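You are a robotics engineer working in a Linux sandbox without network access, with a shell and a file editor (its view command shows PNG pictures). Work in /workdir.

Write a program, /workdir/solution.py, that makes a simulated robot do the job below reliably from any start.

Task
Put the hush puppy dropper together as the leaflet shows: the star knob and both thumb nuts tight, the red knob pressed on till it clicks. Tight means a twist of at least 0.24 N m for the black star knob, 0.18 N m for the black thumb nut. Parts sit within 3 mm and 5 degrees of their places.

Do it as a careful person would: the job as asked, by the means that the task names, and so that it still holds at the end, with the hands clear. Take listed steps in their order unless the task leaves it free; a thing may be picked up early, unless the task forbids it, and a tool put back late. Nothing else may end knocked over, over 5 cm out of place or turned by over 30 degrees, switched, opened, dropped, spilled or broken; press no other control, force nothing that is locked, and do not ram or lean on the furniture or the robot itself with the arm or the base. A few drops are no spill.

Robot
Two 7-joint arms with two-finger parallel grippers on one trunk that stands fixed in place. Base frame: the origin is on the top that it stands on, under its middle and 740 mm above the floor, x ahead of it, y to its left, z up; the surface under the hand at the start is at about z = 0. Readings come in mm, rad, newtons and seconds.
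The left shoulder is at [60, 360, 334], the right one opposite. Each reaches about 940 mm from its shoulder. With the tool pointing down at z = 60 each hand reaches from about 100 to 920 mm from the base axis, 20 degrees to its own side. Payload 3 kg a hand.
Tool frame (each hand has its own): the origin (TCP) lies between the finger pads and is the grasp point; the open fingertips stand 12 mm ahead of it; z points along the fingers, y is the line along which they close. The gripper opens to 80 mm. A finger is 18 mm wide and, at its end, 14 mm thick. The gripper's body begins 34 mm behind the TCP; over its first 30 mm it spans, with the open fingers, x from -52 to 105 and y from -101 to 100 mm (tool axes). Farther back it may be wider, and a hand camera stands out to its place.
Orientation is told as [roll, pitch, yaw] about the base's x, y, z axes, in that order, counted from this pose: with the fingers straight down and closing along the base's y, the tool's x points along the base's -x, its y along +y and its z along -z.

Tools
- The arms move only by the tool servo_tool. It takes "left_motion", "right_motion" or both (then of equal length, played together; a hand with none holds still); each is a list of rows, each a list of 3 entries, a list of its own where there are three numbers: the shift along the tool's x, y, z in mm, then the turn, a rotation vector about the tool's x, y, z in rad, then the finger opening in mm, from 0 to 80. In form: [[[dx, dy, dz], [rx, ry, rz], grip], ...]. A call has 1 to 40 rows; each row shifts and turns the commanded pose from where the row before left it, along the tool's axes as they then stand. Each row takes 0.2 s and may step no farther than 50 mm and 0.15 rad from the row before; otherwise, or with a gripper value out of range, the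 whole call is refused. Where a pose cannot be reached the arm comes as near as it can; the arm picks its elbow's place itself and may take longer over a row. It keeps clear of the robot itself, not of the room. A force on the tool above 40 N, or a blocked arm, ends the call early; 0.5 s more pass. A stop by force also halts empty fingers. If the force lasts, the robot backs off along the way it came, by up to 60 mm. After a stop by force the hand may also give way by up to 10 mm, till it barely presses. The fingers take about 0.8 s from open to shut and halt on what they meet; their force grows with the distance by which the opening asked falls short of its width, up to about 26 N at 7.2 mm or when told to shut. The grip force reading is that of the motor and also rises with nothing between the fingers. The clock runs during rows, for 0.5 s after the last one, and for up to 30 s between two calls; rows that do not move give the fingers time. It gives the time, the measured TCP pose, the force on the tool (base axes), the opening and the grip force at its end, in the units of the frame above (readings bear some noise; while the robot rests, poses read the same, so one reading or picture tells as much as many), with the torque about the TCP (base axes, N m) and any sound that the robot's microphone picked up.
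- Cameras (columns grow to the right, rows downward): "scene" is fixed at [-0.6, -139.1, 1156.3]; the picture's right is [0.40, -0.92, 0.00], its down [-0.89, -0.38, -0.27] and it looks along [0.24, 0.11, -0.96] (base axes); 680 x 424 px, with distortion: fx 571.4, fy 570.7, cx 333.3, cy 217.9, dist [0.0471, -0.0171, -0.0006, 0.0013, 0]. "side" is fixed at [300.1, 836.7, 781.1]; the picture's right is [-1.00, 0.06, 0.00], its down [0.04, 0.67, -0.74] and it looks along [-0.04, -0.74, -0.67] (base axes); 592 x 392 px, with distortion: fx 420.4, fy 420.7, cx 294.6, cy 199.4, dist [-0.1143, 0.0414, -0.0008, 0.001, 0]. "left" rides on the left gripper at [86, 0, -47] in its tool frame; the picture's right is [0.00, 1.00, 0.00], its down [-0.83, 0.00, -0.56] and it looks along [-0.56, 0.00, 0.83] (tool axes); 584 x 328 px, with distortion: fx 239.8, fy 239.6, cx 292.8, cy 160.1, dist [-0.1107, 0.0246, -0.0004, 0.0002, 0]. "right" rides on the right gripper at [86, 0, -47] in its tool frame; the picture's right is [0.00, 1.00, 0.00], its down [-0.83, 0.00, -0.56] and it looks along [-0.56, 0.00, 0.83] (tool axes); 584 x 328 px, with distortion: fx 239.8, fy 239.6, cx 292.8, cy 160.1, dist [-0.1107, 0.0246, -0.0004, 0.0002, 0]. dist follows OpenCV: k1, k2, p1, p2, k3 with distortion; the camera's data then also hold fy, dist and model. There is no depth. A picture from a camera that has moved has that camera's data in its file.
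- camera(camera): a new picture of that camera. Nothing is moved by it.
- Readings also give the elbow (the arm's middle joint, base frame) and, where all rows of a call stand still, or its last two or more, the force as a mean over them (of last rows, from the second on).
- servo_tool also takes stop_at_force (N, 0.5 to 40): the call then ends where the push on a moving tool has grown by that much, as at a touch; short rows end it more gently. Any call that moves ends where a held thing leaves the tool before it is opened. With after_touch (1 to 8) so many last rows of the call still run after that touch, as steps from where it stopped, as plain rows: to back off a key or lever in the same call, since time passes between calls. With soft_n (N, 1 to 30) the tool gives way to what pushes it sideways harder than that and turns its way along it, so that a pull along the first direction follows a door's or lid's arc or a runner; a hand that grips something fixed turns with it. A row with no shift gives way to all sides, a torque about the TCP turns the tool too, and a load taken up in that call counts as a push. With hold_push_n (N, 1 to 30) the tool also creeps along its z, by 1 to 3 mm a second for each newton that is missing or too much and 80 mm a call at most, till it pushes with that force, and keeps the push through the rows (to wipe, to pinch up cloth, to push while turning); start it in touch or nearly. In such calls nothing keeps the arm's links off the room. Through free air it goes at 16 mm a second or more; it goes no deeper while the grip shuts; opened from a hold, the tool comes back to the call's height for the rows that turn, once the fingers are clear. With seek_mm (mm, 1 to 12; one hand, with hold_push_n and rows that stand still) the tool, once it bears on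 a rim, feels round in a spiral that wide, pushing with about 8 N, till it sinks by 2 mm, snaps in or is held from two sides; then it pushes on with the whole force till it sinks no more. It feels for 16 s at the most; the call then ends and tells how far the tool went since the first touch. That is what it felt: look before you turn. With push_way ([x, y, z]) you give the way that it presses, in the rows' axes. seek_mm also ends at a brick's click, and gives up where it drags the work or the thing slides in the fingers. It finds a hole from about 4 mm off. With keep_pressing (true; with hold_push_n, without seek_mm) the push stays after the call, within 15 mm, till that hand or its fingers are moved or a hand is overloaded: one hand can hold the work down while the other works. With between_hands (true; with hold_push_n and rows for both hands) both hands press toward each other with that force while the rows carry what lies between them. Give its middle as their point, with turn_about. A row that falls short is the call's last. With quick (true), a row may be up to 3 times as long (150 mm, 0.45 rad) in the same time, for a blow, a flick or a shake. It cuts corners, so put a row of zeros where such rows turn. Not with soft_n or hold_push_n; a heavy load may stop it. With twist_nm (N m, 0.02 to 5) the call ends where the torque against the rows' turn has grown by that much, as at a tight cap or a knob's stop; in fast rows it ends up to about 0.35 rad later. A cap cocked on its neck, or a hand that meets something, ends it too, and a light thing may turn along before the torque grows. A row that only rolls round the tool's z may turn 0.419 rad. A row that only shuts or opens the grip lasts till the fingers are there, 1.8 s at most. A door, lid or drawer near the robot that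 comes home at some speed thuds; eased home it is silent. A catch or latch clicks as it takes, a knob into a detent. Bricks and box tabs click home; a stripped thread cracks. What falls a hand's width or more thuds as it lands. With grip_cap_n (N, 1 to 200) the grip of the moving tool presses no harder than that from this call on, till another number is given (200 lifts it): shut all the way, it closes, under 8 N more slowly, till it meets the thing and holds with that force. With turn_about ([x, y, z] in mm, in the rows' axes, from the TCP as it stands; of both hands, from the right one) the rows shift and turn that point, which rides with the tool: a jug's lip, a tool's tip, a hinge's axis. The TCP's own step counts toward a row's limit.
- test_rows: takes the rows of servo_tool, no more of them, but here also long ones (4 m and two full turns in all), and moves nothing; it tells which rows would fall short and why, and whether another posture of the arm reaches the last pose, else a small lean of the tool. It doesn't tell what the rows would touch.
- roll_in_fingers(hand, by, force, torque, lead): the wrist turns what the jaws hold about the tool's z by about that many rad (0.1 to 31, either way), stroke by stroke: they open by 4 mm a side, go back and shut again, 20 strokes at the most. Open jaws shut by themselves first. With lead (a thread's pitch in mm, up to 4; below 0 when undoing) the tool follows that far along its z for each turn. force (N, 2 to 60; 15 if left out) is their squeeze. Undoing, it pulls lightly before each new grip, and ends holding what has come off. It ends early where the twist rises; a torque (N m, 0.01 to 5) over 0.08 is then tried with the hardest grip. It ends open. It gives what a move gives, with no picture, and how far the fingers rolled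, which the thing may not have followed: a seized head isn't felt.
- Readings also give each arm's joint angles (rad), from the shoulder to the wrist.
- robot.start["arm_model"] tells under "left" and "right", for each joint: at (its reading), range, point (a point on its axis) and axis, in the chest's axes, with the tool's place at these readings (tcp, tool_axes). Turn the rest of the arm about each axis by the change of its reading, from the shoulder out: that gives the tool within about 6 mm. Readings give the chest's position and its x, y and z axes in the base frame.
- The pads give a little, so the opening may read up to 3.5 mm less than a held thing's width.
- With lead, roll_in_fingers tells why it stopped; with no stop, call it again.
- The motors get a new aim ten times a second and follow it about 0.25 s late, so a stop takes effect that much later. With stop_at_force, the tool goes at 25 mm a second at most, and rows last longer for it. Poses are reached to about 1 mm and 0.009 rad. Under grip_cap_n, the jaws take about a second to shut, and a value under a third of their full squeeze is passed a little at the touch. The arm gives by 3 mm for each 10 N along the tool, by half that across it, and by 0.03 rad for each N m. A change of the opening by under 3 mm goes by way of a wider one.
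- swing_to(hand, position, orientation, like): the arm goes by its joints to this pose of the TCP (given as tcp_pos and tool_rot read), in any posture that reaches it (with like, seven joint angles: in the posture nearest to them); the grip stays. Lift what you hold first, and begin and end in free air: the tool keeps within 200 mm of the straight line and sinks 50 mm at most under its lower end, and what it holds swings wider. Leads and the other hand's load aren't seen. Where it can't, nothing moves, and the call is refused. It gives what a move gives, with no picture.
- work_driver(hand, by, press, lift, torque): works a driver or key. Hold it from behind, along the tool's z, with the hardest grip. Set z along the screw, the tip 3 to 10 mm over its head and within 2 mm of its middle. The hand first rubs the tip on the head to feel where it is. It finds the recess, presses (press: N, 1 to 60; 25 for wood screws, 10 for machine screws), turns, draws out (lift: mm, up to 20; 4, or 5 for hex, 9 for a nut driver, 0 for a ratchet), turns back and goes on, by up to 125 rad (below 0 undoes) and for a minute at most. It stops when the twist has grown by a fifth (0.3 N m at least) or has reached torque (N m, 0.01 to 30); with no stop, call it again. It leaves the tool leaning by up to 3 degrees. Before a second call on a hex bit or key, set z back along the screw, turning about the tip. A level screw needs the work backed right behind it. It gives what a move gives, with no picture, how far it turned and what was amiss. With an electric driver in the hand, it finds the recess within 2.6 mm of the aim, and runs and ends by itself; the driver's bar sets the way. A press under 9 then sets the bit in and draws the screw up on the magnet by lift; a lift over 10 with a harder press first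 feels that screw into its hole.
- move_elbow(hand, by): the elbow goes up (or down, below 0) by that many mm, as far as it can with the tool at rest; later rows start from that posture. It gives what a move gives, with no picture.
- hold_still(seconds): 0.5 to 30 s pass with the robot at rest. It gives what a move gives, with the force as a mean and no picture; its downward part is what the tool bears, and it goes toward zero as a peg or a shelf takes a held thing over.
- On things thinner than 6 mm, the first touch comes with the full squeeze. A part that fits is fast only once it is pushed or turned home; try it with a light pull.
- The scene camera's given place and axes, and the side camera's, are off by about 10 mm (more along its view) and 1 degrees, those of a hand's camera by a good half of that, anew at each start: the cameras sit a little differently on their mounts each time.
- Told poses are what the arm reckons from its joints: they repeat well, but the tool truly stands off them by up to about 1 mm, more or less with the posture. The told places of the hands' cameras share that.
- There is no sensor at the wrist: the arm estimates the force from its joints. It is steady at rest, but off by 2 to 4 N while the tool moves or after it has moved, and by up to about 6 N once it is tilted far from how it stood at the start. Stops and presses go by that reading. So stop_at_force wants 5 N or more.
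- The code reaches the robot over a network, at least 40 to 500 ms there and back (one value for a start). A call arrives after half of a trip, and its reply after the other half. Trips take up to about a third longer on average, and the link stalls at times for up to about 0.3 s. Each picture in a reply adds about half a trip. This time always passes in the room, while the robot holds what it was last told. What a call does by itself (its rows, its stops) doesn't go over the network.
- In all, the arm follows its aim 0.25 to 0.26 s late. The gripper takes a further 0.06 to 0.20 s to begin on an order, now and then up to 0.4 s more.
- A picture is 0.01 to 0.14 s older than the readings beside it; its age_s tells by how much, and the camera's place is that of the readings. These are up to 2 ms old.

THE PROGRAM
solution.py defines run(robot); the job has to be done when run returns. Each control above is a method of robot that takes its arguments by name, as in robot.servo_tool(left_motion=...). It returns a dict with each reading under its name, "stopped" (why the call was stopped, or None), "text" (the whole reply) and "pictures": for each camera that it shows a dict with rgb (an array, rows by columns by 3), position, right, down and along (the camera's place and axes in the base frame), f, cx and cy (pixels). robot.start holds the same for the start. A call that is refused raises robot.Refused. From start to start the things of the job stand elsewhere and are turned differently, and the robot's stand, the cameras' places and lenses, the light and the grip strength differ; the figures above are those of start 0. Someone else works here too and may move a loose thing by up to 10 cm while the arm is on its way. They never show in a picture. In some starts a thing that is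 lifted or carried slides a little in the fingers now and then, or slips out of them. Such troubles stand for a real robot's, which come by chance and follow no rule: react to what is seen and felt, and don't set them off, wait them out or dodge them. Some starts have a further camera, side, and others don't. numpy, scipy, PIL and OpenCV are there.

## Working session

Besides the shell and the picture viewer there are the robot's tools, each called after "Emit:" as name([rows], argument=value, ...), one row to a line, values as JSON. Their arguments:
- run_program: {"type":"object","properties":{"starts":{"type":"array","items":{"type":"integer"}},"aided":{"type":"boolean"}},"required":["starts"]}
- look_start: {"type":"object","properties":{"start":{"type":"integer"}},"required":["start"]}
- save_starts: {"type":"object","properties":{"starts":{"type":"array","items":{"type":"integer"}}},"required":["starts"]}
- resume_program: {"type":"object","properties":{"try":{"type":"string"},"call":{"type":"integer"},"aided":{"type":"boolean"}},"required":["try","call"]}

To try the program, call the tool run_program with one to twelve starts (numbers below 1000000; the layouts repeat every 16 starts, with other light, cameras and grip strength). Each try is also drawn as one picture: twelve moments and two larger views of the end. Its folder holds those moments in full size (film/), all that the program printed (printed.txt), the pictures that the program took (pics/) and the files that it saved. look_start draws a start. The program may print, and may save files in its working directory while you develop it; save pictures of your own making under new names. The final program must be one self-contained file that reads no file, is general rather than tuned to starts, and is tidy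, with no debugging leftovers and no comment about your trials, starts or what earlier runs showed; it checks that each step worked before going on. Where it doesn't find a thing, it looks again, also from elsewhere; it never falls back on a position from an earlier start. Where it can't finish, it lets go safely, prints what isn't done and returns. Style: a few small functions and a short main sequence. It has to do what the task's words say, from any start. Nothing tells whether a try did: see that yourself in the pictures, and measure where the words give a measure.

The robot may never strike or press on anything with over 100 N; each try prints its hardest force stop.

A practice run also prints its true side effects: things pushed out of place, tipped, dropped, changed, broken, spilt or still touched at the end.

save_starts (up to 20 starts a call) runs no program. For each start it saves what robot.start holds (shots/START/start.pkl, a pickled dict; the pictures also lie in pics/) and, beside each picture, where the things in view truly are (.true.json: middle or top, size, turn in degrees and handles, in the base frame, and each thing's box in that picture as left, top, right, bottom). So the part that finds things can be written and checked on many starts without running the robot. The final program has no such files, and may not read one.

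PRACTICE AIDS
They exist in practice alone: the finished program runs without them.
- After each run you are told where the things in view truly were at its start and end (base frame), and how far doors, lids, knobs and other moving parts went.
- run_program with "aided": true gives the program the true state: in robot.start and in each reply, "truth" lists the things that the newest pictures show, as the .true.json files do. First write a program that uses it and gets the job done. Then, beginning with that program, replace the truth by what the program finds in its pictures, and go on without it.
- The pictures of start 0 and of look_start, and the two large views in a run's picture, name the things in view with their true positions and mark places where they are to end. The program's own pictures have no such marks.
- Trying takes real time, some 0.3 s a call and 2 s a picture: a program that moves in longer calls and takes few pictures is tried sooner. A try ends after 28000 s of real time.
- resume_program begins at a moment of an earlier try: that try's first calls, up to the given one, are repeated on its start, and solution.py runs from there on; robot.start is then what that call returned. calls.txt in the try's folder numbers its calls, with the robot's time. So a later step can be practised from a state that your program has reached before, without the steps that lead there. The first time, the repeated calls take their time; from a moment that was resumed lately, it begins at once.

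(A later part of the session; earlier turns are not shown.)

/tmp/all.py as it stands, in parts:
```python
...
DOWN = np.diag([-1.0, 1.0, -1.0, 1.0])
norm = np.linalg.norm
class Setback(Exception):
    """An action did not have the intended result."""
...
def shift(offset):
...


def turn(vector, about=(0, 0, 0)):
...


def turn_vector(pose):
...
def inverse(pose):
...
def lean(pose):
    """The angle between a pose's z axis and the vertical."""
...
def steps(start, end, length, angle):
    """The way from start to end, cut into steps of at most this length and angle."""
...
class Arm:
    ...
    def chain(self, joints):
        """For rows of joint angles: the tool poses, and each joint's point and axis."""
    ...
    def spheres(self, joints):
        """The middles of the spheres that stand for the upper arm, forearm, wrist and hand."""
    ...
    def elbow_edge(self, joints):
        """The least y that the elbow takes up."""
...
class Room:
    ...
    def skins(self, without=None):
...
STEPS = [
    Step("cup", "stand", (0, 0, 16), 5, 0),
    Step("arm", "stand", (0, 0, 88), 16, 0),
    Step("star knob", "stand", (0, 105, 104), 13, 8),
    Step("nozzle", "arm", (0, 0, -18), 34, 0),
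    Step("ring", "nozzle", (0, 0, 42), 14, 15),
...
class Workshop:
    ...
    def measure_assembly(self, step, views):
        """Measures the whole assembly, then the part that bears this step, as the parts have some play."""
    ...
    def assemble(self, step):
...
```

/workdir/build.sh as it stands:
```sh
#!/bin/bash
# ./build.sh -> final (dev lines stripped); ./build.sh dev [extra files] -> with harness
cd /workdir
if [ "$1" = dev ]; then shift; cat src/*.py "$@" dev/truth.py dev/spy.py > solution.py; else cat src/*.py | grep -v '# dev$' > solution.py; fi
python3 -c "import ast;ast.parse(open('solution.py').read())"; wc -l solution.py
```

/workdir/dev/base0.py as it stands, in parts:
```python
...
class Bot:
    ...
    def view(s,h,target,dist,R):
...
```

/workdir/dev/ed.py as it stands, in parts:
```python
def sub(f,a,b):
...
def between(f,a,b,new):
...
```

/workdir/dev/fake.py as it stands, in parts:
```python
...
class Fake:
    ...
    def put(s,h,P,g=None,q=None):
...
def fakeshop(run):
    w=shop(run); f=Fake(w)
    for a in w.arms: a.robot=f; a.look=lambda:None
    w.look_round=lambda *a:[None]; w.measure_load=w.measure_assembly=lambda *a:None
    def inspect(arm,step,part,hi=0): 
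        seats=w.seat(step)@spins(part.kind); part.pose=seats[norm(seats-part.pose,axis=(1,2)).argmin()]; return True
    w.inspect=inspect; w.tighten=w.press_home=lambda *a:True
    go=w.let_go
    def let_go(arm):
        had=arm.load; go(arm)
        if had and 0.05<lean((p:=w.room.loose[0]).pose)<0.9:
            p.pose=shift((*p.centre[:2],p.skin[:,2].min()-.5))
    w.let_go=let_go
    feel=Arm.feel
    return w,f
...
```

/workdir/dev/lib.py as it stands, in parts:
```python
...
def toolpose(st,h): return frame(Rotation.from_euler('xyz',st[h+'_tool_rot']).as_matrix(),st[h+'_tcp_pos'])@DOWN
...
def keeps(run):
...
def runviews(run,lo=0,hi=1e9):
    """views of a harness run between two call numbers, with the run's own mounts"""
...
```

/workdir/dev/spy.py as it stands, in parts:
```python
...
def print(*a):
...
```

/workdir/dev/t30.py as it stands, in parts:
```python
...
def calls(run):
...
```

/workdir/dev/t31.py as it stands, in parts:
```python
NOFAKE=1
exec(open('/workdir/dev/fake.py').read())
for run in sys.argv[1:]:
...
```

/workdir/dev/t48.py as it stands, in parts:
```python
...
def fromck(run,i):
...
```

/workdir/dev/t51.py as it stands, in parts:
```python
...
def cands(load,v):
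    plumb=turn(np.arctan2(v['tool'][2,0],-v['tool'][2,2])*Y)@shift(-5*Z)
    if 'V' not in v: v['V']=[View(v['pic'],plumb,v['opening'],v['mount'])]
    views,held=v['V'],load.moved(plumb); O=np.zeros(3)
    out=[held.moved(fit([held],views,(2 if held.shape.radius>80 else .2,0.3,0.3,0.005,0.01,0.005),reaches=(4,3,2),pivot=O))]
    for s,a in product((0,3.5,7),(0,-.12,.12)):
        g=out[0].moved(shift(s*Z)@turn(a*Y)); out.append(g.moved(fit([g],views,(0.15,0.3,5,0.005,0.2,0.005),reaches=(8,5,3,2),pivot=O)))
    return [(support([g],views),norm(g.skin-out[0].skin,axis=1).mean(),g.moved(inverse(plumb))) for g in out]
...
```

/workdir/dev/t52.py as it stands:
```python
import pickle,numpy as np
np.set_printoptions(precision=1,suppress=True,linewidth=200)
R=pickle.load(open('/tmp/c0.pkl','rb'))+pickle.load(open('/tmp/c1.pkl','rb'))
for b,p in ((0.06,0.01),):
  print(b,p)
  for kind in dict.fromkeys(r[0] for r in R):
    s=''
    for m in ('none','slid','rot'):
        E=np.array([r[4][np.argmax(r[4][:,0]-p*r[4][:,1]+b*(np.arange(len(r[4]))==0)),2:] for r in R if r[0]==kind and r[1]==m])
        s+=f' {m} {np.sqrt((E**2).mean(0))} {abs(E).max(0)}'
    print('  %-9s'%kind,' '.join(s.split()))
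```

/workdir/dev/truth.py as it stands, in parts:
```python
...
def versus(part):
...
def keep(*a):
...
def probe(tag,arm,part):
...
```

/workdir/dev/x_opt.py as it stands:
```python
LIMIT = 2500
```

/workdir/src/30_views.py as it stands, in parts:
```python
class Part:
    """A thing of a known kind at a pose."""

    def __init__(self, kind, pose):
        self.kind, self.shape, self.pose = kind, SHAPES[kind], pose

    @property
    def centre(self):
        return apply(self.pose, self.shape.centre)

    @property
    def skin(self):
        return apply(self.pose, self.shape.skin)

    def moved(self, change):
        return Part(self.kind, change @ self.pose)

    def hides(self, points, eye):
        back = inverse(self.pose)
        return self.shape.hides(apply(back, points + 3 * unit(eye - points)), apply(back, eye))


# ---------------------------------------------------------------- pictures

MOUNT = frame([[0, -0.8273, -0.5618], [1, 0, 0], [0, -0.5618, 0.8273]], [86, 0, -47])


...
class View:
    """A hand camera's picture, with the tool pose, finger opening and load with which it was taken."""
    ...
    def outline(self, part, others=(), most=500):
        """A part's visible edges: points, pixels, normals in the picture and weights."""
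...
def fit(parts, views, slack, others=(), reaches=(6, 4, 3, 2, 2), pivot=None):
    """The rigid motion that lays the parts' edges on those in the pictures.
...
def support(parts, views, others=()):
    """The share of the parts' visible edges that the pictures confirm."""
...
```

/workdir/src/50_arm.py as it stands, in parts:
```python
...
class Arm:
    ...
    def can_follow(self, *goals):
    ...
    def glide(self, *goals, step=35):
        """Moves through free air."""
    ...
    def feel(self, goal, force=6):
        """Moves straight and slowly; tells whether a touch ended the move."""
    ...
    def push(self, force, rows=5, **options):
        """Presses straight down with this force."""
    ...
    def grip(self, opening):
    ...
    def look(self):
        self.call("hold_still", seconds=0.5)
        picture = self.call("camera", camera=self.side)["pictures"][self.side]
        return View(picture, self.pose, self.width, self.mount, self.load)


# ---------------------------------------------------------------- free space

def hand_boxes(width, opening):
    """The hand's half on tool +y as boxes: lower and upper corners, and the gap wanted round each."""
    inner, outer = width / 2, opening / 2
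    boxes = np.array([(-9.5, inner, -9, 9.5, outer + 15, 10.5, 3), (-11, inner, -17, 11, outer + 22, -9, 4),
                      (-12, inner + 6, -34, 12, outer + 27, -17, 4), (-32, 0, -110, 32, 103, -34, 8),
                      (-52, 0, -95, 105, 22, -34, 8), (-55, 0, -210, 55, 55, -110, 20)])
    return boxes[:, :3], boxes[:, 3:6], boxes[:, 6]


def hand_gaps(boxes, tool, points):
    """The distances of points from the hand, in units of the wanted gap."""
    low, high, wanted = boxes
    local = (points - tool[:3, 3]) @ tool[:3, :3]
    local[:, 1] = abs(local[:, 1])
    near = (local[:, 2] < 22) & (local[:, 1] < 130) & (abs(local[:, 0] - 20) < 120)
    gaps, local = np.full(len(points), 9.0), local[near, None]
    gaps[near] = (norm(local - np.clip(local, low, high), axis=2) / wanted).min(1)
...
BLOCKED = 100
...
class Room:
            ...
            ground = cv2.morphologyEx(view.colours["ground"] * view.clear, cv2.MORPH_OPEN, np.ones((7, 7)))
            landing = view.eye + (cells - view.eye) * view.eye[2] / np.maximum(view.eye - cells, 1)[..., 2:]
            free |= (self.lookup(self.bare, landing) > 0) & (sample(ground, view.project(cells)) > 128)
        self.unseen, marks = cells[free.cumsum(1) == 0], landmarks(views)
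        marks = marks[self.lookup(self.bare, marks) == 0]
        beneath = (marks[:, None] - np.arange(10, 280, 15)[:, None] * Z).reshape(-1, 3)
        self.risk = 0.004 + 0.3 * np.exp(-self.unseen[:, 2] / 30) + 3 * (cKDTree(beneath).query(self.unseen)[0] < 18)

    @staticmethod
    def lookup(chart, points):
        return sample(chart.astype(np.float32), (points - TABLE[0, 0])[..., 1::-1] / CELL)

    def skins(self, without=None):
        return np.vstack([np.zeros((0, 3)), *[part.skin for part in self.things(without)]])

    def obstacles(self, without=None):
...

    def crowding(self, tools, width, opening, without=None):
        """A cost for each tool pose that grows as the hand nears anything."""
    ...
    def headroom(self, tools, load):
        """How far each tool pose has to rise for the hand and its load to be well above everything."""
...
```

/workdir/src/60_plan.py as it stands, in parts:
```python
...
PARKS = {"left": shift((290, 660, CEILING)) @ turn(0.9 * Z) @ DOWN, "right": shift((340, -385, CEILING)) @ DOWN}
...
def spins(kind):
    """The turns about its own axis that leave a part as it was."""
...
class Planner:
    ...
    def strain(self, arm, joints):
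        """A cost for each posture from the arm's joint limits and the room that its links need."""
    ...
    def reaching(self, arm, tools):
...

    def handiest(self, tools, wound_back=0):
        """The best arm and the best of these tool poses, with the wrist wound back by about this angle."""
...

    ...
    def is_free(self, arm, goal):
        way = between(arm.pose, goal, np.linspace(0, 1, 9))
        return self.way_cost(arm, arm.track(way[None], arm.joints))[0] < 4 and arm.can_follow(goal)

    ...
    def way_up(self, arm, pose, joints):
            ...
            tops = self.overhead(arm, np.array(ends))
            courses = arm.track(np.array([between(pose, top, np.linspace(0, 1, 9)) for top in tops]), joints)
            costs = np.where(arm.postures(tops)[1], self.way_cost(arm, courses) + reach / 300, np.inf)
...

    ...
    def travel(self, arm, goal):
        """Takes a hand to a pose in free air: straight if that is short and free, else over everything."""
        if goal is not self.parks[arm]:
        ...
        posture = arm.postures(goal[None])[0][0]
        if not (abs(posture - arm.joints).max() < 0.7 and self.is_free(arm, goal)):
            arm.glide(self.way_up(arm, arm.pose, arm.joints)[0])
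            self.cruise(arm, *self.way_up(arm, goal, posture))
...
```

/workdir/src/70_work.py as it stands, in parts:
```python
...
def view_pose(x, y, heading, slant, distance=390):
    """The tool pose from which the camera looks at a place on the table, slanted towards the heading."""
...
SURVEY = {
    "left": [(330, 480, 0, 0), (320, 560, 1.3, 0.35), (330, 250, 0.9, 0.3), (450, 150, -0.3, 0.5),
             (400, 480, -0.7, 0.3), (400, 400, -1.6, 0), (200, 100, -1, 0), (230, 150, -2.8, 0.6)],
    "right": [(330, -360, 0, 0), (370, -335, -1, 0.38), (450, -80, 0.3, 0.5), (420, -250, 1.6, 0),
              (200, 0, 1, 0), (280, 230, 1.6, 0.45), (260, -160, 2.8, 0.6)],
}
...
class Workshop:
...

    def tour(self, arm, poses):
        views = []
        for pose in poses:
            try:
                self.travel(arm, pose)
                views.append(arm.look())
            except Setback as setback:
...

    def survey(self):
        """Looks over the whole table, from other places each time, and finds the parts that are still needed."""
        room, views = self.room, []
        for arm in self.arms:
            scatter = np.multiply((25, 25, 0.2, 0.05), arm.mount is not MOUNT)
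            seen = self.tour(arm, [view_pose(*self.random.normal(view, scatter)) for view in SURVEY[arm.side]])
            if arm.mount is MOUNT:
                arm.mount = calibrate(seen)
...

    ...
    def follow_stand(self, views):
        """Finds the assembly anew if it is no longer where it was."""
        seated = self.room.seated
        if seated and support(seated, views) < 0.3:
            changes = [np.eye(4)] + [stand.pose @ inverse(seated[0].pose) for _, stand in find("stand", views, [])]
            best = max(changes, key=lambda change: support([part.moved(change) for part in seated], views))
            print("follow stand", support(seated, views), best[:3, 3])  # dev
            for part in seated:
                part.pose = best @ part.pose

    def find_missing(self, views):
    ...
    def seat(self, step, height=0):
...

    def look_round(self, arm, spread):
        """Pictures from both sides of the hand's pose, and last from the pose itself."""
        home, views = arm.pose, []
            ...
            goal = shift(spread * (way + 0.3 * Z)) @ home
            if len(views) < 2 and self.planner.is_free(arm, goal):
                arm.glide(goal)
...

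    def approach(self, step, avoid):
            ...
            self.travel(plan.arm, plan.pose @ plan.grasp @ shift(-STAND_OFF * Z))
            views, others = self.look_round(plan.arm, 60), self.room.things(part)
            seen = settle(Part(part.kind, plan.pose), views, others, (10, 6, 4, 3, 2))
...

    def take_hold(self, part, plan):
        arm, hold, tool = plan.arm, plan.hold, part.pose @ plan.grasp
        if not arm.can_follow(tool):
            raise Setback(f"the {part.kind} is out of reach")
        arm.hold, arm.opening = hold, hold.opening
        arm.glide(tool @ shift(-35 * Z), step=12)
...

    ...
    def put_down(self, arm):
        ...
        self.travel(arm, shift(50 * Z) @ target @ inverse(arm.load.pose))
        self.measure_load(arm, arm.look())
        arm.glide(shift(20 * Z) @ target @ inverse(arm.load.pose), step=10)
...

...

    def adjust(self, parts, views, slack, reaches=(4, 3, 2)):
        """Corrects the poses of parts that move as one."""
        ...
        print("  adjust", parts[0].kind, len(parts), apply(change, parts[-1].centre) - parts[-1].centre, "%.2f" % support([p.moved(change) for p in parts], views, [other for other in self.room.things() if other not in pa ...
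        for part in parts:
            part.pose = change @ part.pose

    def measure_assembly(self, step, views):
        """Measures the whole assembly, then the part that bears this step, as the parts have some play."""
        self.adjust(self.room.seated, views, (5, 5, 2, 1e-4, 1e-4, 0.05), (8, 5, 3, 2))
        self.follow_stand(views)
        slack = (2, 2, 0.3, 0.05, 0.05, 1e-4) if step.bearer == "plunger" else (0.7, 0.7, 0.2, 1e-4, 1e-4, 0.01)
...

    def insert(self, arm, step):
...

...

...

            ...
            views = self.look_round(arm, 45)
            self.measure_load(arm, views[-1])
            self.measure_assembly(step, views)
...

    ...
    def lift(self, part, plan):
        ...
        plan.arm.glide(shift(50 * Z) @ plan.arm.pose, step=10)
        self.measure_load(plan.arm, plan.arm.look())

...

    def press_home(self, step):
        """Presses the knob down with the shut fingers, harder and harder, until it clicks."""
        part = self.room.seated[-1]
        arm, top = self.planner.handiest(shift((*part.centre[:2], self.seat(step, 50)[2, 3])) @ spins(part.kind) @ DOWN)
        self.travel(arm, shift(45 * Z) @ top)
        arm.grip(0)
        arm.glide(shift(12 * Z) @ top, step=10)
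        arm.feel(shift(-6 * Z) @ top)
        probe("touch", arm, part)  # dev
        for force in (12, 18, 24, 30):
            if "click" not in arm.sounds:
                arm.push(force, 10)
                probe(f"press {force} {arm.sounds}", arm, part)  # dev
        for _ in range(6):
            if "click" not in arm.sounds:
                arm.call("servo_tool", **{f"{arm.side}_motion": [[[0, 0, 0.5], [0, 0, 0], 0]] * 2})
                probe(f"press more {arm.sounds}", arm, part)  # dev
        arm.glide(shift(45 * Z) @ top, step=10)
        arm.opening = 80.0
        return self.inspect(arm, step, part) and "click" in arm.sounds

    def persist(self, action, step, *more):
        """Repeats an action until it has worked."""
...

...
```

```bash
cd /workdir && export OMP_NUM_THREADS=1 OPENBLAS_NUM_THREADS=1 && sed -i 's/(2 if held.shape.radius>80 else .2,0.3,0.3,0.005,0.01,0.005),reaches=(4,3,2)/(.2,0.3,0.3,0.005,0.01,0.005),reaches=(4,3,2)/; s/(0.15,0.3,5,0.005,0.2,0.005),reaches=(8,5,3,2)/(0.15,0.3,5,0.005,0.2,0.05 if kind=="hopper" else .005),reaches=(10,6,4,2)/' dev/t51.py && (python3 dev/t51.py 0 & python3 dev/t51.py 1; wait); python3 dev/t52.py; python3 - <<'E'
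import pickle,numpy as np
np.set_printoptions(precision=2,suppress=True,linewidth=200)
R=pickle.load(open('/tmp/c0.pkl','rb'))+pickle.load(open('/tmp/c1.pkl','rb'))
for r in R:
    if r[0]=='hopper' and r[1]=='none' and abs(r[4][0,2])>1.5: print(r[2],r[3],r[4][0],r[4][1])
E
dev/L 021_start25 5 6 190 | grep -v cruise;  dev/L 021_start17 5 6 190 | grep -e 'load' -e felt -e seen
```

```text
0.06 0.01
  cup       none [0.7 1. 0.8] [1.6 2.3 2.5] slid [0.8 1.5 0.7] [1.8 4. 1.5] rot [0.8 1.5 1.7] [2. 3.9 5.6]
  star knob none [0.6 0.6 1.3] [1.4 1.3 5.8] slid [0.6 0.4 0.5] [1.4 0.7 1.2] rot [0.8 0.6 1.2] [2.3 1.5 4.7]
  arm       none [0.6 0.4 0.5] [1.6 1.1 1.5] slid [0.5 0.6 0.7] [1.6 1.5 1.5] rot [0.6 0.5 0.8] [1.6 1.3 1.9]
  nozzle    none [0.6 0.3 0.4] [2. 0.6 1.1] slid [0.6 0.4 0.5] [1.7 0.8 0.9] rot [0.5 0.4 0.6] [1.3 0.7 1.4]
  hopper    none [1. 0.5 0.6] [2.4 1.3 0.9] slid [0.8 0.8 0.8] [1.4 1.9 2.1] rot [0.7 0.4 0.6] [1.5 1.1 0.9]
  spring    none [1. 1.6 3.8] [2. 5.5 7.8] slid [1. 2. 5.6] [ 2.5 6.3 12.3] rot [0.6 0.7 2.3] [1.2 1.9 5.4]
  thumb nut none [0.7 0.6 1.4] [1.9 1.7 5.5] slid [0.9 0.6 1.3] [1.9 1.6 3.3] rot [0.7 0.7 1.1] [1.9 1.8 3.1]
  ring      none [0.5 0.4 0.9] [0.9 1.2 2.9] slid [0.5 0.4 0.9] [1.1 0.7 2.7] rot [0.6 0.3 0.9] [1.2 1. 2.8]
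  plunger   none [0.6 0.6 0.5] [1.2 1.1 0.8] slid [0.6 1.7 1.3] [0.9 4.5 1.9] rot [0.9 0.6 1.2] [1.7 1.9 2.2]
  bridge    none [0.6 0.5 0.3] [1. 0.9 0.5] slid [0.5 0.5 0.4] [1. 1.3 0.6] rot [0.6 0.5 0.3] [1.1 1.1 0.7]
  red knob  none [0.6 1. 1.4] [0.8 2.4 2.6] slid [0.7 1.2 2.4] [1.5 3. 4.7] rot [0.6 1. 3.8] [1.1 2.3 6.8]
021_start17 704 [ 0.34  0.   -2.05  0.58  0.05] [ 0.34  1.1  -1.21  0.25  0.27]
021_start25 638 [ 0.29  0.   -2.94 -0.88  0.44] [ 0.42  1.05 -2.36 -0.14  0.45]
021_start27 529 [ 0.31  0.    1.54 -0.53  0.26] [ 0.39  0.7   0.99 -0.52  0.27]
[550 816] ===== 5 hopper
[550 816] make room thumb nut [187.03 302.68 8.11]
[550 816] choose thumb nut right total 5.2 direct fitter right 0.0 tilt 22 world 22 [0. 3. 15.]
[559 853] seen thumb nut 0.83 [0.06 0.52 -0.32] at [187.1 303.2 -0.3] lean 0.0 | err [0.1 0.2 -0.3] tilt 0
[564 860] gripped 26.9 27.7 [-0.7 -0.9 1.6]
[567 863] load loose [-0.91 -0.02 0.4] [0.01 -0.04 -0.01] 0.78 -> 0.84 at [186.6 304.1 49.4] lean 0.0 | err [-0.4 1.1 -0.6] tilt 0
[567 863] put down 3.536356393881113 [135. 130. 0.] 0.0
[575 880] load loose [-0.47 0.01 0.28] [-0.02 -0.1 0.01] 0.83 -> 0.84 at [133.8 130.3 49.8] lean 0.1 | err [-0.2 0.3 -0.2] tilt 0
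[579 888] choose hopper left total 13.4 direct fitter right 0.0 tilt 22 world 43 [41. 29. 68.]
[601 942] seen hopper 0.48 [0.07 0.91 -1.76] at [288.4 573.2 19.7] lean 61.3 | err [-0. 0.2 -1.6] tilt 62
[601 942] choose hopper left total 13.7 direct fitter right 0.0 tilt 22 world 41 [40. 31. 73.]
[614 954] seen hopper 0.49 [-0.2 0.13 -1.4] at [288. 573.5 18.] lean 60.9 | err [-0.2 0.3 -2.9] tilt 62
[619 962] gripped 3.1 27.8 [-0.3 2.7 0.5]
[622 965] load loose [1.49 -0.06 -3.46] [0.44 -0.03 -0.14] 0.19 -> 0.36 at [288.7 574.3 72.4] lean 61.2 | err [1.1 0.2 1.2] tilt 61
[638 986] load loose [-0.96 -0.09 1.79] [0.03 0.16 -0.14] 0.24 -> 0.43 at [349.7 207.4 171.5] lean 0.5 | err [-1.7 -0.8 0.] tilt 1
[638 986] adjust stand 6 [-0.98 -0.36 -0.34] 0.73 at [349.2 208.4 -1.3] lean 0.0 | err [-1.8 0.1 -1.8] tilt 0
[638 986] adjust arm 1 [0.29 -0.05 -0.01] 0.54 at [350.2 208.4 88.] lean 0.0 | err [0.7 -0.4 -0.] tilt 0
[641 992] felt [-0.22 -0.92 -0.21] [-2.1 1.4 -2.2]
[641 992] felt [-0.22 -0.92 -0.21] [-2.1 1.4 -2.2]
[654 1003] adjust stand 6 [0.69 0.1 0.23] 0.67 at [349.9 208.5 -1.] lean 0.0 | err [-1.1 0.1 -1.5] tilt 0
[654 1003] adjust arm 1 [-0.07 0.09 0.] 0.57 at [350.8 208.6 88.2] lean 0.0 | err [1.3 -0.3 0.2] tilt 0
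[654 1003] seated hopper [-1.27 -0.66 -0.55] 0.57 at [349.5 208. 116.7] lean 0.0 | err [-0.5 -1. 0.2] tilt 0
[654 1003] ===== 6 plunger
[667 1169] seen hopper 0.39 [-0.2 1.21 -2.63] at [275.2 577.2 20.9] lean 62.5 | err [-0.4 0.1 -0.3] tilt 62
[680 1183] seen hopper 0.41 [0.09 0.02 0.01] at [275.5 577.3 20.8] lean 62.3 | err [-0.3 0.1 -0.3] tilt 62
[688 1196] load loose [-0.18 0.01 1.54] [-0.03 1.38 -0.03] 0.22 -> 0.28 at [274.9 575.5 70.9] lean 63.9 | err [0.6 -0.1 -2.4] tilt 62
[704 1221] load loose [1.75 -0.17 -1.7] [0.15 -1.55 -0.15] 0.20 -> 0.36 at [346.1 207.8 173.7] lean 1.7 | err [-0.5 0.1 0.2] tilt 2
[707 1228] felt [0.1 -0.2 -1.04] [1.2 1.9 -2.1]
[707 1228] felt [0.1 -0.2 -1.04] [1.2 1.9 -2.1]
```

```bash
cd /workdir && export OMP_NUM_THREADS=1 OPENBLAS_NUM_THREADS=1 && sed -i 's/(0.15,0.3,5,0.005,0.2,0.05 if kind=="hopper" else .005),reaches=(10,6,4,2)/(5 if held.shape.radius>60 else 0.15,0.3,5,0.005,0.2,.01),reaches=(8,5,3,2)/' dev/t51.py && (python3 dev/t51.py 0 & python3 dev/t51.py 1; wait); python3 dev/t52.py; python3 - <<'E'
import pickle,numpy as np
np.set_printoptions(precision=2,suppress=True,linewidth=200)
R=pickle.load(open('/tmp/c0.pkl','rb'))+pickle.load(open('/tmp/c1.pkl','rb'))
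for r in R:
    if r[0]=='spring' and r[1]=='none': print(r[2],r[3],r[4][0],r[4][(r[4][:,0]-.01*r[4][:,1]).argmax()])
E
```

```text
0.06 0.01
  cup       none [0.7 1. 0.7] [1.6 2.4 1.4] slid [0.9 1.7 0.7] [1.8 4. 1.5] rot [0.9 1.3 0.9] [2. 3. 1.7]
  star knob none [0.8 0.6 0.4] [2.2 1.4 0.8] slid [0.6 0.4 0.6] [1.4 0.7 1.5] rot [0.8 0.6 1.2] [2.3 1.5 4.7]
  arm       none [0.6 0.4 0.5] [1.5 1.1 1.2] slid [0.5 0.6 0.8] [1.5 1.4 1.8] rot [0.5 0.5 0.7] [1.5 1.4 1.6]
  nozzle    none [0.6 0.3 0.4] [2. 0.6 1.1] slid [0.6 0.4 0.5] [1.7 0.8 0.9] rot [0.5 0.4 0.5] [1.3 0.7 1.4]
  hopper    none [1. 0.6 0.5] [2.2 1.3 0.8] slid [0.9 0.9 0.6] [2.1 2.1 1.3] rot [0.8 0.5 0.8] [1.1 1.4 2.3]
  spring    none [0.9 0.8 3.5] [2. 1.9 6.6] slid [0.9 2. 3.6] [2.4 6.3 7.5] rot [0.6 0.7 2.3] [1.2 1.9 5.4]
  thumb nut none [0.7 0.6 1.4] [1.9 1.7 5.5] slid [0.9 0.6 1.3] [1.9 1.6 3.3] rot [0.7 0.7 1.1] [1.9 1.8 3. ]
  ring      none [0.5 0.4 0.9] [1.3 1.3 2.9] slid [0.4 0.5 1. ] [1.1 1.1 2.9] rot [0.6 0.4 0.8] [1.5 1.3 2.8]
  plunger   none [0.6 0.6 0.5] [1.2 1.1 0.8] slid [0.8 1.8 2. ] [1.2 2.6 2.8] rot [0.6 1.2 1.7] [1.2 1.8 2.5]
  bridge    none [0.6 0.6 0.3] [0.9 1.2 0.5] slid [0.8 0.6 0.3] [1.9 1.2 0.7] rot [0.8 0.6 0.3] [1.9 1.2 0.7]
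  red knob  none [0.6 1. 1.9] [0.8 2.4 2.7] slid [0.8 1.2 2.6] [1.4 3. 5.2] rot [0.6 0.9 3.8] [1.1 2.3 5.9]
020_start13 900 [ 0.49  0.    0.11 -0.19  0.14] [ 0.59  2.05 -1.23 -1.27  5.48]
020_start15 808 [ 0.63  0.   -0.09 -0.35  0.85] [0.72 0.54 0.01 0.17 0.33]
021_start23 768 [ 0.41  0.   -0.45 -0.8   0.14] [ 0.48  1.37 -1.46 -0.19  5.11]
021_start28 663 [0.73 0.   0.12 0.37 0.16] [0.83 0.36 0.06 0.71 0.24]
021_start30 705 [ 0.49  0.    0.58 -0.92  0.42] [ 0.86  0.9   0.3  -0.09  1.86]
020_start2 725 [0.71 0.   0.18 0.09 0.32] [0.74 0.24 0.21 0.33 0.21]
020_start5 787 [0.68 0.   0.08 0.44 0.45] [0.69 0.27 0.31 0.43 1.15]
020_start9 983 [ 0.76  0.   -0.17  0.35  0.22] [0.85 0.8  0.44 0.59 2.89]
021_start16 712 [ 0.51  0.   -0.32 -0.24  0.58] [ 0.61  0.52  0.09 -0.13  0.97]
021_start17 823 [0.79 0.   0.41 0.25 0.22] [0.86 0.4  0.11 0.37 1.84]
021_start22 1154 [0.45 0.   1.54 1.39 6.62] [0.46 0.11 1.59 1.48 6.91]
021_start23 669 [ 0.49  0.   -0.69  0.02  0.39] [ 0.59  1.61 -1.95 -0.15  6.32]
021_start23 854 [ 0.47  0.    0.26 -1.18  0.28] [ 0.63  1.66 -0.9  -1.93  1.87]
021_start25 762 [ 0.63  0.   -0.18 -0.8   0.33] [ 0.77  1.14  0.67 -0.34  4.38]
021_start27 644 [ 0.7   0.   -0.14  0.57  0.15] [0.77 0.5  0.2  0.31 1.73]
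```

```bash
cd /workdir && python3 - <<'E'
exec(open('dev/ed.py').read())
W='src/70_work.py'
between(W,'''    @staticmethod
    def measure_load(arm, view):''','''    def adjust(self''','')
s=open(W).read(); s=s.replace('self.measure_load(arm, arm.look())','arm.measure_load(arm.look())').replace('self.measure_load(arm, views[-1])','arm.measure_load(views[-1])').replace('self.measure_load(plan.arm, plan.arm.look())','plan.arm.measure_load(plan.arm.look())'); open(W,'w').write(s)
sub('src/50_arm.py','''        return View(picture, self.pose, self.width, self.mount, self.load)
''','''        return View(picture, self.pose, self.width, self.mount, self.load)

    def measure_load(self, view):
        """Corrects the load's pose if it has sunk or turned between the pads."""
        plumb = turn(np.arctan2(view.tool[2, 0], -view.tool[2, 2]) * Y) @ shift(-5 * Z)
        views, load = [View(view.picture, plumb, view.opening, self.mount)], self.load.moved(plumb)

        def fitted(part, slack, reaches):
            return part.moved(fit([part], views, slack, (), reaches, pivot=np.zeros(3)))

        # One picture tells the distance of a small part badly, and little at all about the spring's faint outline.
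        sideways, proof = 5 if load.shape.radius > 60 else 0.15, 0.17 if load.kind == "spring" else 0.06
        firm = fitted(load, (0.2, 0.3, 0.3, 0.005, 0.01, 0.005), (4, 3, 2))
        options = [(support([firm], views) + proof, firm)]
        for drop, angle in product((0, 3.5, 7), (0, -0.12, 0.12)):
            slid = fitted(firm.moved(shift(drop * Z) @ turn(angle * Y)), (sideways, 0.3, 5, 0.005, 0.2, 0.01), (8, 5, 3, 2))
            options.append((support([slid], views) - norm(slid.skin - firm.skin, axis=1).mean() / 100, slid))
        before = self.load  # dev
        self.load = max(options, key=lambda option: option[0])[1].moved(inverse(plumb))
        print("load", self.load.centre - before.centre, np.degrees(turn_vector(self.load.pose @ inverse(before.pose))), "%.2f -> %.2f" % (options[0][0] - proof, max(o[0] for o in options[1:])), versus(self.load.moved(self.pose))); keep("load", load.kind, self.pose @ self.load.pose, self.pose @ before.pose)  # dev
''')
# press
between(W,'''    def press_home(self, step):''','''    def persist(''','''    def press_home(self, step):
        """Presses the knob down with the shut fingers, no harder than it takes to make it click."""
        part = self.room.seated[-1]
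        crown = (*part.centre[:2], self.seat(step, 50)[2, 3])
        arm, top = self.planner.handiest(shift(crown) @ spins(part.kind) @ DOWN)
        self.travel(arm, shift(45 * Z) @ top)
        arm.grip(0)
        arm.glide(shift(12 * Z) @ top, step=10)
        arm.feel(shift(-6 * Z) @ top, 8)
        probe(f"touch {arm.sounds}", arm, part)  # dev
        for force in (13, 19, 25):
            if not arm.heard_click():
                arm.push(force, 10)
                probe(f"press {force} {arm.sounds}", arm, part)  # dev
        arm.glide(shift(45 * Z) @ top, step=10)
        arm.opening = 80.0
        return self.inspect(arm, step, part) and arm.heard_click()

''')
sub('src/50_arm.py','''    @property
    def width(self):''','''    def heard_click(self):
        return "snap" in self.sounds or "click" in self.sounds

    @property
    def width(self):''')
# assembly height
sub(W,'''        self.adjust(self.room.seated, views, (5, 5, 2, 1e-4, 1e-4, 0.05), (8, 5, 3, 2))
''','''        seated = self.room.seated
        move(seated, shift(-seated[0].pose[2, 3] * Z))
        self.adjust(seated, views, (5, 5, 1e-3, 1e-4, 1e-4, 0.05), (8, 5, 4))
        self.adjust(seated, views, (2, 2, 0.5, 1e-4, 1e-4, 0.02), (3, 2))
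''')
sub(W,'''        for part in parts:
            part.pose = change @ part.pose
''','''        move(parts, change)
''')
sub(W,'''            for part in seated:
                part.pose = best @ part.pose
''','''            move(seated, best)
''')
sub('src/30_views.py','''

# ---------------------------------------------------------------- pictures
''','''

def move(parts, change):
    for part in parts:
        part.pose = change @ part.pose


# ---------------------------------------------------------------- pictures
''')
# survey poses
sub(W,'''            scatter = np.multiply((25, 25, 0.2, 0.05), arm.mount is not MOUNT)
            seen = self.tour(arm, [view_pose(*self.random.normal(view, scatter)) for view in SURVEY[arm.side]])
''','''            seen = self.tour(arm)
''')
sub(W,'''    def tour(self, arm, poses):
        views = []
        for pose in poses:
            try:
                self.travel(arm, pose)
''','''    def tour(self, arm):
        """An arm's pictures of the table; once its camera is calibrated, from a little elsewhere each time."""
        views, scatter = [], np.multiply((25, 25, 0.2, 0.05), arm.mount is not MOUNT)
        for aim in SURVEY[arm.side]:
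            poses = np.array([view_pose(*self.random.normal(aim, share * scatter)) for share in (1, 1, 1, 0)])
            costs = self.planner.reaching(arm, poses)
            try:
                self.travel(arm, poses[costs <= costs[-1] + 0.1][0])
''')
sub(W,'Looks over the whole table, from other places each time, and finds','Looks over the whole table and finds')
# third view
sub(W,'''    def look_round(self, arm, spread):
        """Pictures from both sides of the hand's pose, and last from the pose itself."""''','''    def look_round(self, arm, spread, count=2):
        """So many pictures from places round the hand's pose, and a last one from the pose itself."""''')
sub(W,'if len(views) < 2 and self.planner.is_free','if len(views) < count and self.planner.is_free')
sub(W,'self.look_round(plan.arm, 60)','self.look_round(plan.arm, 60, 3)')
# grasp near the body
sub(W,'''        arm, hold, tool = plan.arm, plan.hold, part.pose @ plan.grasp
        if not arm.can_follow(tool):
            raise Setback(f"the {part.kind} is out of reach")
''','''        arm, hold, tool = plan.arm, plan.hold, self.planner.grasp_pose(plan, part)
''')
P='src/60_plan.py'
sub(P,'''    def handiest(self''','''    def grasp_pose(self, plan, part):
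        """The tool pose for a plan's grasp, leant a little aside if the robot's own body is in the way."""
        tool = part.pose @ plan.grasp
        tools = turn(np.outer((0, 1, -1, 2, -2, 3, -3), 0.013 * tool[:3, 1]), tool[:3, 3] - 200 * Z) @ tool
        free = self.room.crowding(tools, plan.hold.width, plan.hold.opening, part) < BLOCKED
        for option in (tool, *tools[1:][free[1:]]):
            if plan.arm.can_follow(option):
                return option
        raise Setback(f"the {part.kind} is out of reach")

    def handiest(self''')
sub(P,'''        way = between(arm.pose, goal, np.linspace(0, 1, 9))
''','''        way = np.array([arm.pose, *steps(arm.pose, goal, 8, 0.06)])
''')
sub(P,'between(pose, top, np.linspace(0, 1, 9))','between(pose, top, np.linspace(0, 1, 17) ** 1.5)')
sub(P,'''        if not (abs(posture - arm.joints).max() < 0.7 and self.is_free(arm, goal)):
''','''        way = steps(arm.pose, goal, 20, np.pi)
        simple = len(way) < 3 or self.room.headroom(way, arm.load).max() < 10
        if not (simple and abs(posture - arm.joints).max() < 0.7 and self.is_free(arm, goal)):
''')
sub(P,'straight if that is short and free, else over everything','straight if that is short or high, and free; else over everything')
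s=open('dev/fake.py').read(); s=s.replace('w.measure_load=w.measure_assembly','Arm.measure_load=w.measure_assembly'); open('dev/fake.py','w').write(s)
E
cat dev/t31.py; dev/L 021_start20 7 99 200 | grep -B2 -A2 STOP | cut -c1-200 | head -20; grep -B3 -A2 'STOP' runs/021_start22/log.txt | grep -B3 -A2 'forearm\|arm is\|blocked' | cut -c1-220 | head
```

```text
NOFAKE=1
exec(open('/workdir/dev/fake.py').read())
for run in sys.argv[1:]:
    r=R(); r.start=calls(run)[0][2]; w=Workshop(r); f=Fake(w); print=show
    for a in w.arms: a.robot=f
    for a in w.arms:
        for v in SURVEY[a.side]:
            T=time.time(); w.travel(a,view_pose(*v)); builtins.print(a.side,v,a.pose[:3,3].round(),a.elbow_edge(a.joints[None]).round(),f.worst,'%.1f'%(time.time()-T)); f.worst=[]
[1061 1771] cruise right 0 0.0 [[396.0, -169.0, 302.0], [285.0, -21.0, 298.0], [233.0, 26.0, 298.0]] [0.2 0. -0.2 -0. -0. 0. 1.]
[1072 1786] cruise right 0 0.0 [[294.0, 198.0, 296.0], [404.0, -79.0, 301.0], [396.0, -167.0, 390.0]] [-0.1 -0. 0.1 0. 0. 0. -1.5]
[1076 1799] STOP servo_tool stopped in row 6 (right hand): the arm was blocked; the commanded pose is now the measured one
[1076 1799] NOTE the right forearm leant on something, up to 35 N 
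[1076 1799] A view was left out: the right hand was stopped (stopped in row 6 (right hand): the arm was blocked; the commanded pose is now the measured one)
[874 1544] cruise right 0 0.1 [[335.0, -150.0, 284.0], [376.0, -166.0, 284.0], [397.0, -169.0, 302.0]] [ 0.1  0.  -0.1 -0.  -0.   0.  -1.2]
[881 1557] cruise right 0 0.0 [[396.0, -169.0, 302.0], [285.0, -21.0, 298.0], [233.0, 26.0, 298.0]] [ 0.2  0.  -0.2  0.  -0.   0.   1. ]
[892 1574] cruise right 0 0.0 [[295.0, 199.0, 298.0], [404.0, -79.0, 301.0], [396.0, -167.0, 390.0]] [-0.1 -0.   0.1 -0.   0.   0.  -1.5]
[896 1587] STOP servo_tool stopped in row 6 (right hand): the arm was blocked (forearm on something outside); the commanded pose is now the measured one
[896 1587] NOTE the right forearm leant on something, up to 36 N 
[896 1587] A view was left out: the right hand was stopped (stopped in row 6 (right hand): the arm was blocked (forearm on something outside); the commanded pose is now the measured one)
--
[975 1716] put down 2.9418962719775794 [135. 130.   0.] 0.0
```

```bash
cd /workdir && export OMP_NUM_THREADS=1 OPENBLAS_NUM_THREADS=1 && cat > dev/t53.py <<'E'
__name__='x'; exec(open('/workdir/dev/t48.py').read())
run,lo,hi=sys.argv[1],int(sys.argv[2]),int(sys.argv[3]); w=fromck(run,0); C=calls(run)
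for i in range(lo,hi+1):
    n,k,r=C[i]
    if 'right_tcp_pos' not in r or n in('hold_still','test_rows'): continue
    h=k.get('hand') or ('left' if 'left_motion' in k else 'right'); a=w.arms[h=='right']; q=np.array([r[h+'_joint angles']]); P,pts,ax=a.chain(q)
    goal=''
    if n=='servo_tool':
        G=toolpose(next(C[j][2] for j in range(i-1,0,-1) if 'left_tcp_pos' in C[j][2]),h)
        for d,rv,g in k[h+'_motion']: G=G@shift(d)@turn(rv)
        goal=f"{len(k[h+'_motion'])} rows -> {G[:3,3].round()} reach {w.planner.reaching(a,G[None])}"
    print(i,n[:5],h,np.round(r[h+'_tcp_pos']),np.round(r[h+'_tool_rot'],2),'elbow',pts[0,3].round(),'wrist',pts[0,5].round(),'edge',a.elbow_edge(q).round(),'q',q[0].round(1),goal)
E
python3 dev/t53.py 021_start20 1070 1078 | sed 's/  */ /g; s/\[ /[/g; s/\. / /g'; python3 dev/t31.py 021_start20 | tail -7
```

```text
1071 servo right [294 198 296.] [0 0.22 1.34] elbow [150 -201 605.] wrist [278 160 517.] edge [-287.] q [0.9 0.3 0.3 1.7 -0.1 1.3 -0.1] 1 rows -> [294 198 296.] reach [0.26]
1073 servo right [404 -79 301.] [-0.01 0.05 0.84] elbow [59 -353 660.] wrist [342 -125 511.] edge [-465.] q [0.6 -0.2 0.1 2.4 0 1 -0.2] 12 rows -> [404 -79 301.] reach [0.02]
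1074 swing right [404 -78 301.] [0.05 0.01 2.35] elbow [55 -350 660.] wrist [340 -124 512.] edge [-461.] q [0.6 -0.2 0.1 2.4 0 1 -1.7] 
1075 servo right [396 -167 390.] [-0 0.03 2.18] elbow [-23 -398 648.] wrist [316 -206 596.] edge [-515.] q [0.5 -0.5 0.1 2.5 -0 1.2 -1.7] 12 rows -> [396 -167 390.] reach [0.51]
1076 servo right [316 -246 314.] [0 0.05 2.18] elbow [-123 -425 596.] wrist [231 -273 520.] edge [-545.] q [0.4 -0.9 0.1 2.9 0 1.2 -1.8] 6 rows -> [283 -280 283.] reach [inf]
1077 servo right [429 -132 390.] [0 0.03 2.17] elbow [14 -366 657.] wrist [350 -172 597.] edge [-482.] q [0.4 -0.4 0.1 2.3 0 1.2 -1.7] 6 rows -> [430 -133 390.] reach [0.08]
right (330, -360, 0, 0) [ 376. -360.  303.] [-479.] [] 0.4
right (370, -335, -1, 0.38) [ 332. -276.  298.] [-517.] [] 0.3
right (450, -80, 0.3, 0.5) [ 350. -111.  288.] [-501.] [] 0.3
right (420, -250, 1.6, 0) [ 419. -204.  303.] [-469.] [] 0.3
right (200, 0, 1, 0) [225.  39. 303.] [-359.] [] 0.3
right (280, 230, 1.6, 0.45) [283. 140. 292.] [-341.] [] 0.1
right (260, -160, 2.8, 0.6) [ 385. -205.  276.] [-515.] [] 0.3
```

```bash
cd /workdir && export OMP_NUM_THREADS=1 OPENBLAS_NUM_THREADS=1 && cat > dev/t54.py <<'E'
__name__='x'; exec(open('/workdir/dev/t48.py').read())
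# replay measure_load + measure_assembly on recorded pictures
D=pickle.load(open('/workdir/dev/loadset.pkl','rb')); c=next(c for c in D if c['run']=='021_start23' and c['kind']=='red knob')
w=fromck('021_start23',11); arm=w.arms[c['side']=='right']; arm.load=Part(c['kind'],c['prior']); C=calls(c['run'])
for v in c['views'][:2]:
    V=runviews(c['run'],v['call']-14,v['call']); arm.readings.update(C[v['call']-1][2]); _TRUTH[0]=C[v['call']][2]['truth']; T=time.time(); arm.measure_load(V[-1]); print(time.time()-T)
w.measure_assembly(STEPS[11],V[-3:])
w=fromck('021_start19',2); C=calls('021_start19')
for k in [k for k in keeps('021_start19') if k[1]=='assembly'][:7]:
    _TRUTH[0]=C[k[0]][2]['truth']
    if k[0]>pickle.load(open('/workdir/runs/021_start19/ck2.pkl','rb'))['call']: w.measure_assembly(STEPS[2],runviews('021_start19',k[0]-14,k[0])[-3:])
E
python3 dev/t54.py | cut -c1-180; (python3 dev/fake.py 020_start4 > /tmp/o1 2>&1 & python3 dev/fake.py 015_start11 > /tmp/o2 2>&1; wait; cat /tmp/o1 /tmp/o2)
```

```text
load [ 0.14 -0.02  0.32] [-0.    2.64 -0.  ] 0.59 -> 0.65 at [ 180.9 -209.7   50.2] lean 2.6 | err [ 0.3 -0.3 -0.2] tilt 0
0.056619882583618164
load [0.04 0.05 0.08] [-0.01 -0.02  0.01] 0.44 -> 0.46 at [343.2 188.5 271.4] lean 1.5 | err [-0.3  0.6 -0. ] tilt 1
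0.05542135238647461
  adjust stand 12 [ 0.78  0.36 -0.  ] 0.55 at [345.8 187.8  -0. ] lean 0.0 | err [-0.4  0.4 -0.5] tilt 0
  adjust stand 12 [-0.36  0.17 -0.81] 0.60 at [345.4 188.   -0.8] lean 0.0 | err [-0.9  0.6 -1.3] tilt 0
  adjust plunger 1 [ 1.14  0.01 -0.08] 0.54 at [346.6 189.2 105.4] lean 0.2 | err [0.8 0.1 1.4] tilt 0
  adjust stand 3 [ 1.44  0.86 -0.  ] 0.62 at [344.7 200.8  -0. ] lean 0.0 | err [-0.3  0.9 -0.5] tilt 0
  adjust stand 3 [-0.27 -0.28 -0.44] 0.63 at [344.5 200.5  -0.4] lean 0.0 | err [-0.5  0.6 -0.9] tilt 0
  adjust stand 1 [ 0.06 -0.21  0.  ] 0.52 at [344.5 200.4  -0.4] lean 0.0 | err [-0.5  0.4 -0.9] tilt 0
  adjust stand 3 [ 0.12  0.29 -0.  ] 0.58 at [344.6 200.6  -0. ] lean 0.0 | err [-0.4  0.7 -0.5] tilt 0
  adjust stand 3 [-0.27 -0.18 -0.38] 0.59 at [344.4 200.4  -0.4] lean 0.0 | err [-0.6  0.5 -0.9] tilt 0
  adjust stand 1 [ 0.01 -0.29 -0.  ] 0.48 at [344.4 200.   -0.4] lean 0.0 | err [-0.6  0.2 -0.9] tilt 0
  adjust stand 3 [ 0.39 -0.13 -0.  ] 0.56 at [344.8 200.   -0. ] lean 0.0 | err [-0.2 -0.9 -0.5] tilt 0
  adjust stand 3 [ 0.07  0.02 -0.25] 0.57 at [344.8 200.1  -0.2] lean 0.0 | err [-0.2 -0.9 -0.7] tilt 0
  adjust stand 1 [-0.2   0.29 -0.01] 0.52 at [344.6 200.3  -0.3] lean 0.0 | err [-0.4 -0.6 -0.8] tilt 0
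020_start4
   choose spring left total 17.2 STAGED fitter right 1.3 tilt 90 world 13 [ 0. 14. 16.]
   thumb nut ['strain right [316.  99.  71.] 102 edge -269 q6 0.44 err 0']
   sim 619 cpu 112
015_start11
   choose thumb nut left total 8.0 direct fitter right 0.1 tilt 22 world 22 [ 0.  3. 17.]
   sim 544 cpu 86
```

```bash
cd /workdir && export OMP_NUM_THREADS=1 OPENBLAS_NUM_THREADS=1 && cat > dev/t55.py <<'E'
NOFAKE=1
exec(open('/workdir/dev/fake.py').read())
import traceback
run,n=sys.argv[1],int(sys.argv[2]); w,f=fakeshop(run)
for a in w.arms: a.readings.update(f.put(a.side,PARKS[a.side]))
for step in STEPS[:n]:
    w.room.loose.remove(next(p for p in w.room.loose if p.kind==step.kind)); w.room.seated.append(Part(step.kind,w.seat(step)))
print([(p.kind,p.centre.round(),round(np.degrees(lean(p.pose)))) for p in w.room.loose],w.room.seated[0].pose[:3,3])
chk=Fake.check
def check(s,a,W,Q):
    chk(s,a,W,Q)
    if s.worst:
        print(s.worst,[x.name for x in traceback.extract_stack()][-8:-4],W[0][:3,3],W[-1][:3,3],W[-1][:3,2]); s.worst=[]
        sp=a.spheres(Q); print(cKDTree(w.room.skins()[::5]).query(sp[:,:18])[0].min(1),cKDTree(w.room.skins()).query(sp[:,:18])[0].min(1), w.planner.strain(a,Q))
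Fake.check=check
for step in STEPS[n:n+2]: w.assemble(step)
E
python3 dev/t55.py 020_start4 9 | cut -c1-260
```

```text
[('red knob', array([140.,  79.,  20.]), 0), ('thumb nut', array([144., 233.,   9.]), 0), ('thumb nut', array([318., 101.,  10.]), 29)] [344.95 200.02  -0.89]
choose thumb nut right total 3.2 direct fitter right 0.1 tilt 22 world 22 [ 0.  3. 15.]
cruise right 0 0.1 [[340.0, -385.0, 390.0], [315.0, 90.0, 271.0], [160.0, 205.0, 214.0]] [ 0.5  0.  -0.5  0.  -0.1 -0.  -1. ]
seen thumb nut 1.00 [ 0.  0. -0.] 
at grasp [-0.  0. -0.]
gripped 27.6 0.0 [0. 0. 0.]
cruise right 0 0.1 [[145.0, 230.0, 214.0], [300.0, 168.0, 290.0], [348.0, 129.0, 278.0]] [-0.1  0.   0.1  0.  -0.  -0.  -1. ]
felt [-0.  0.  5.] [0. 0. 0.]
felt [-0.  0.  5.] [0. 0. 0.]
choose thumb nut right total 4.5 direct fitter right 0.1 tilt 45 world 19 [ 0.  8. 17.]
cruise right 0 0.0 [[377.0, 122.0, 301.0], [336.0, 85.0, 272.0], [296.0, 81.0, 266.0]] [ 0.3 -0.  -0.3 -0.  -0.   0.   2.4]
seen thumb nut 1.00 [0. 0. 0.] 
at grasp [0. 0. 0.]
gripped 27.6 0.0 [0. 0. 0.]
['strain right [316.  99.  71.] 102 edge -269 q6 0.44 err 0'] ['place', 'lift', 'glide', 'follow'] [315.61  98.79  20.8 ] [315.61  98.79  70.8 ] [ 0.25  0.22 -0.94]
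[91.08 86.63 80.96 75.78 71.21 67.36 64.37] [87.71 86.31 80.52 75.2  70.47 66.46 63.29] [  0.33   0.4    0.55   0.77   1.05   1.39 101.73]
cruise right 0 0.0 [[202.0, -14.0, 231.0], [319.0, 215.0, 301.0], [352.0, 268.0, 276.0]] [-0.3 -0.   0.3  0.  -0.1 -0.  -2.1]
felt [-0.  0.  5.] [0. 0. 0.]
felt [-0.  0.  5.] [0. 0. 0.]
```

```bash
cd /workdir && echo "LIMIT = 2800" > dev/x_opt.py && ./build.sh dev dev/x_opt.py
```

```text
1799 solution.py
```

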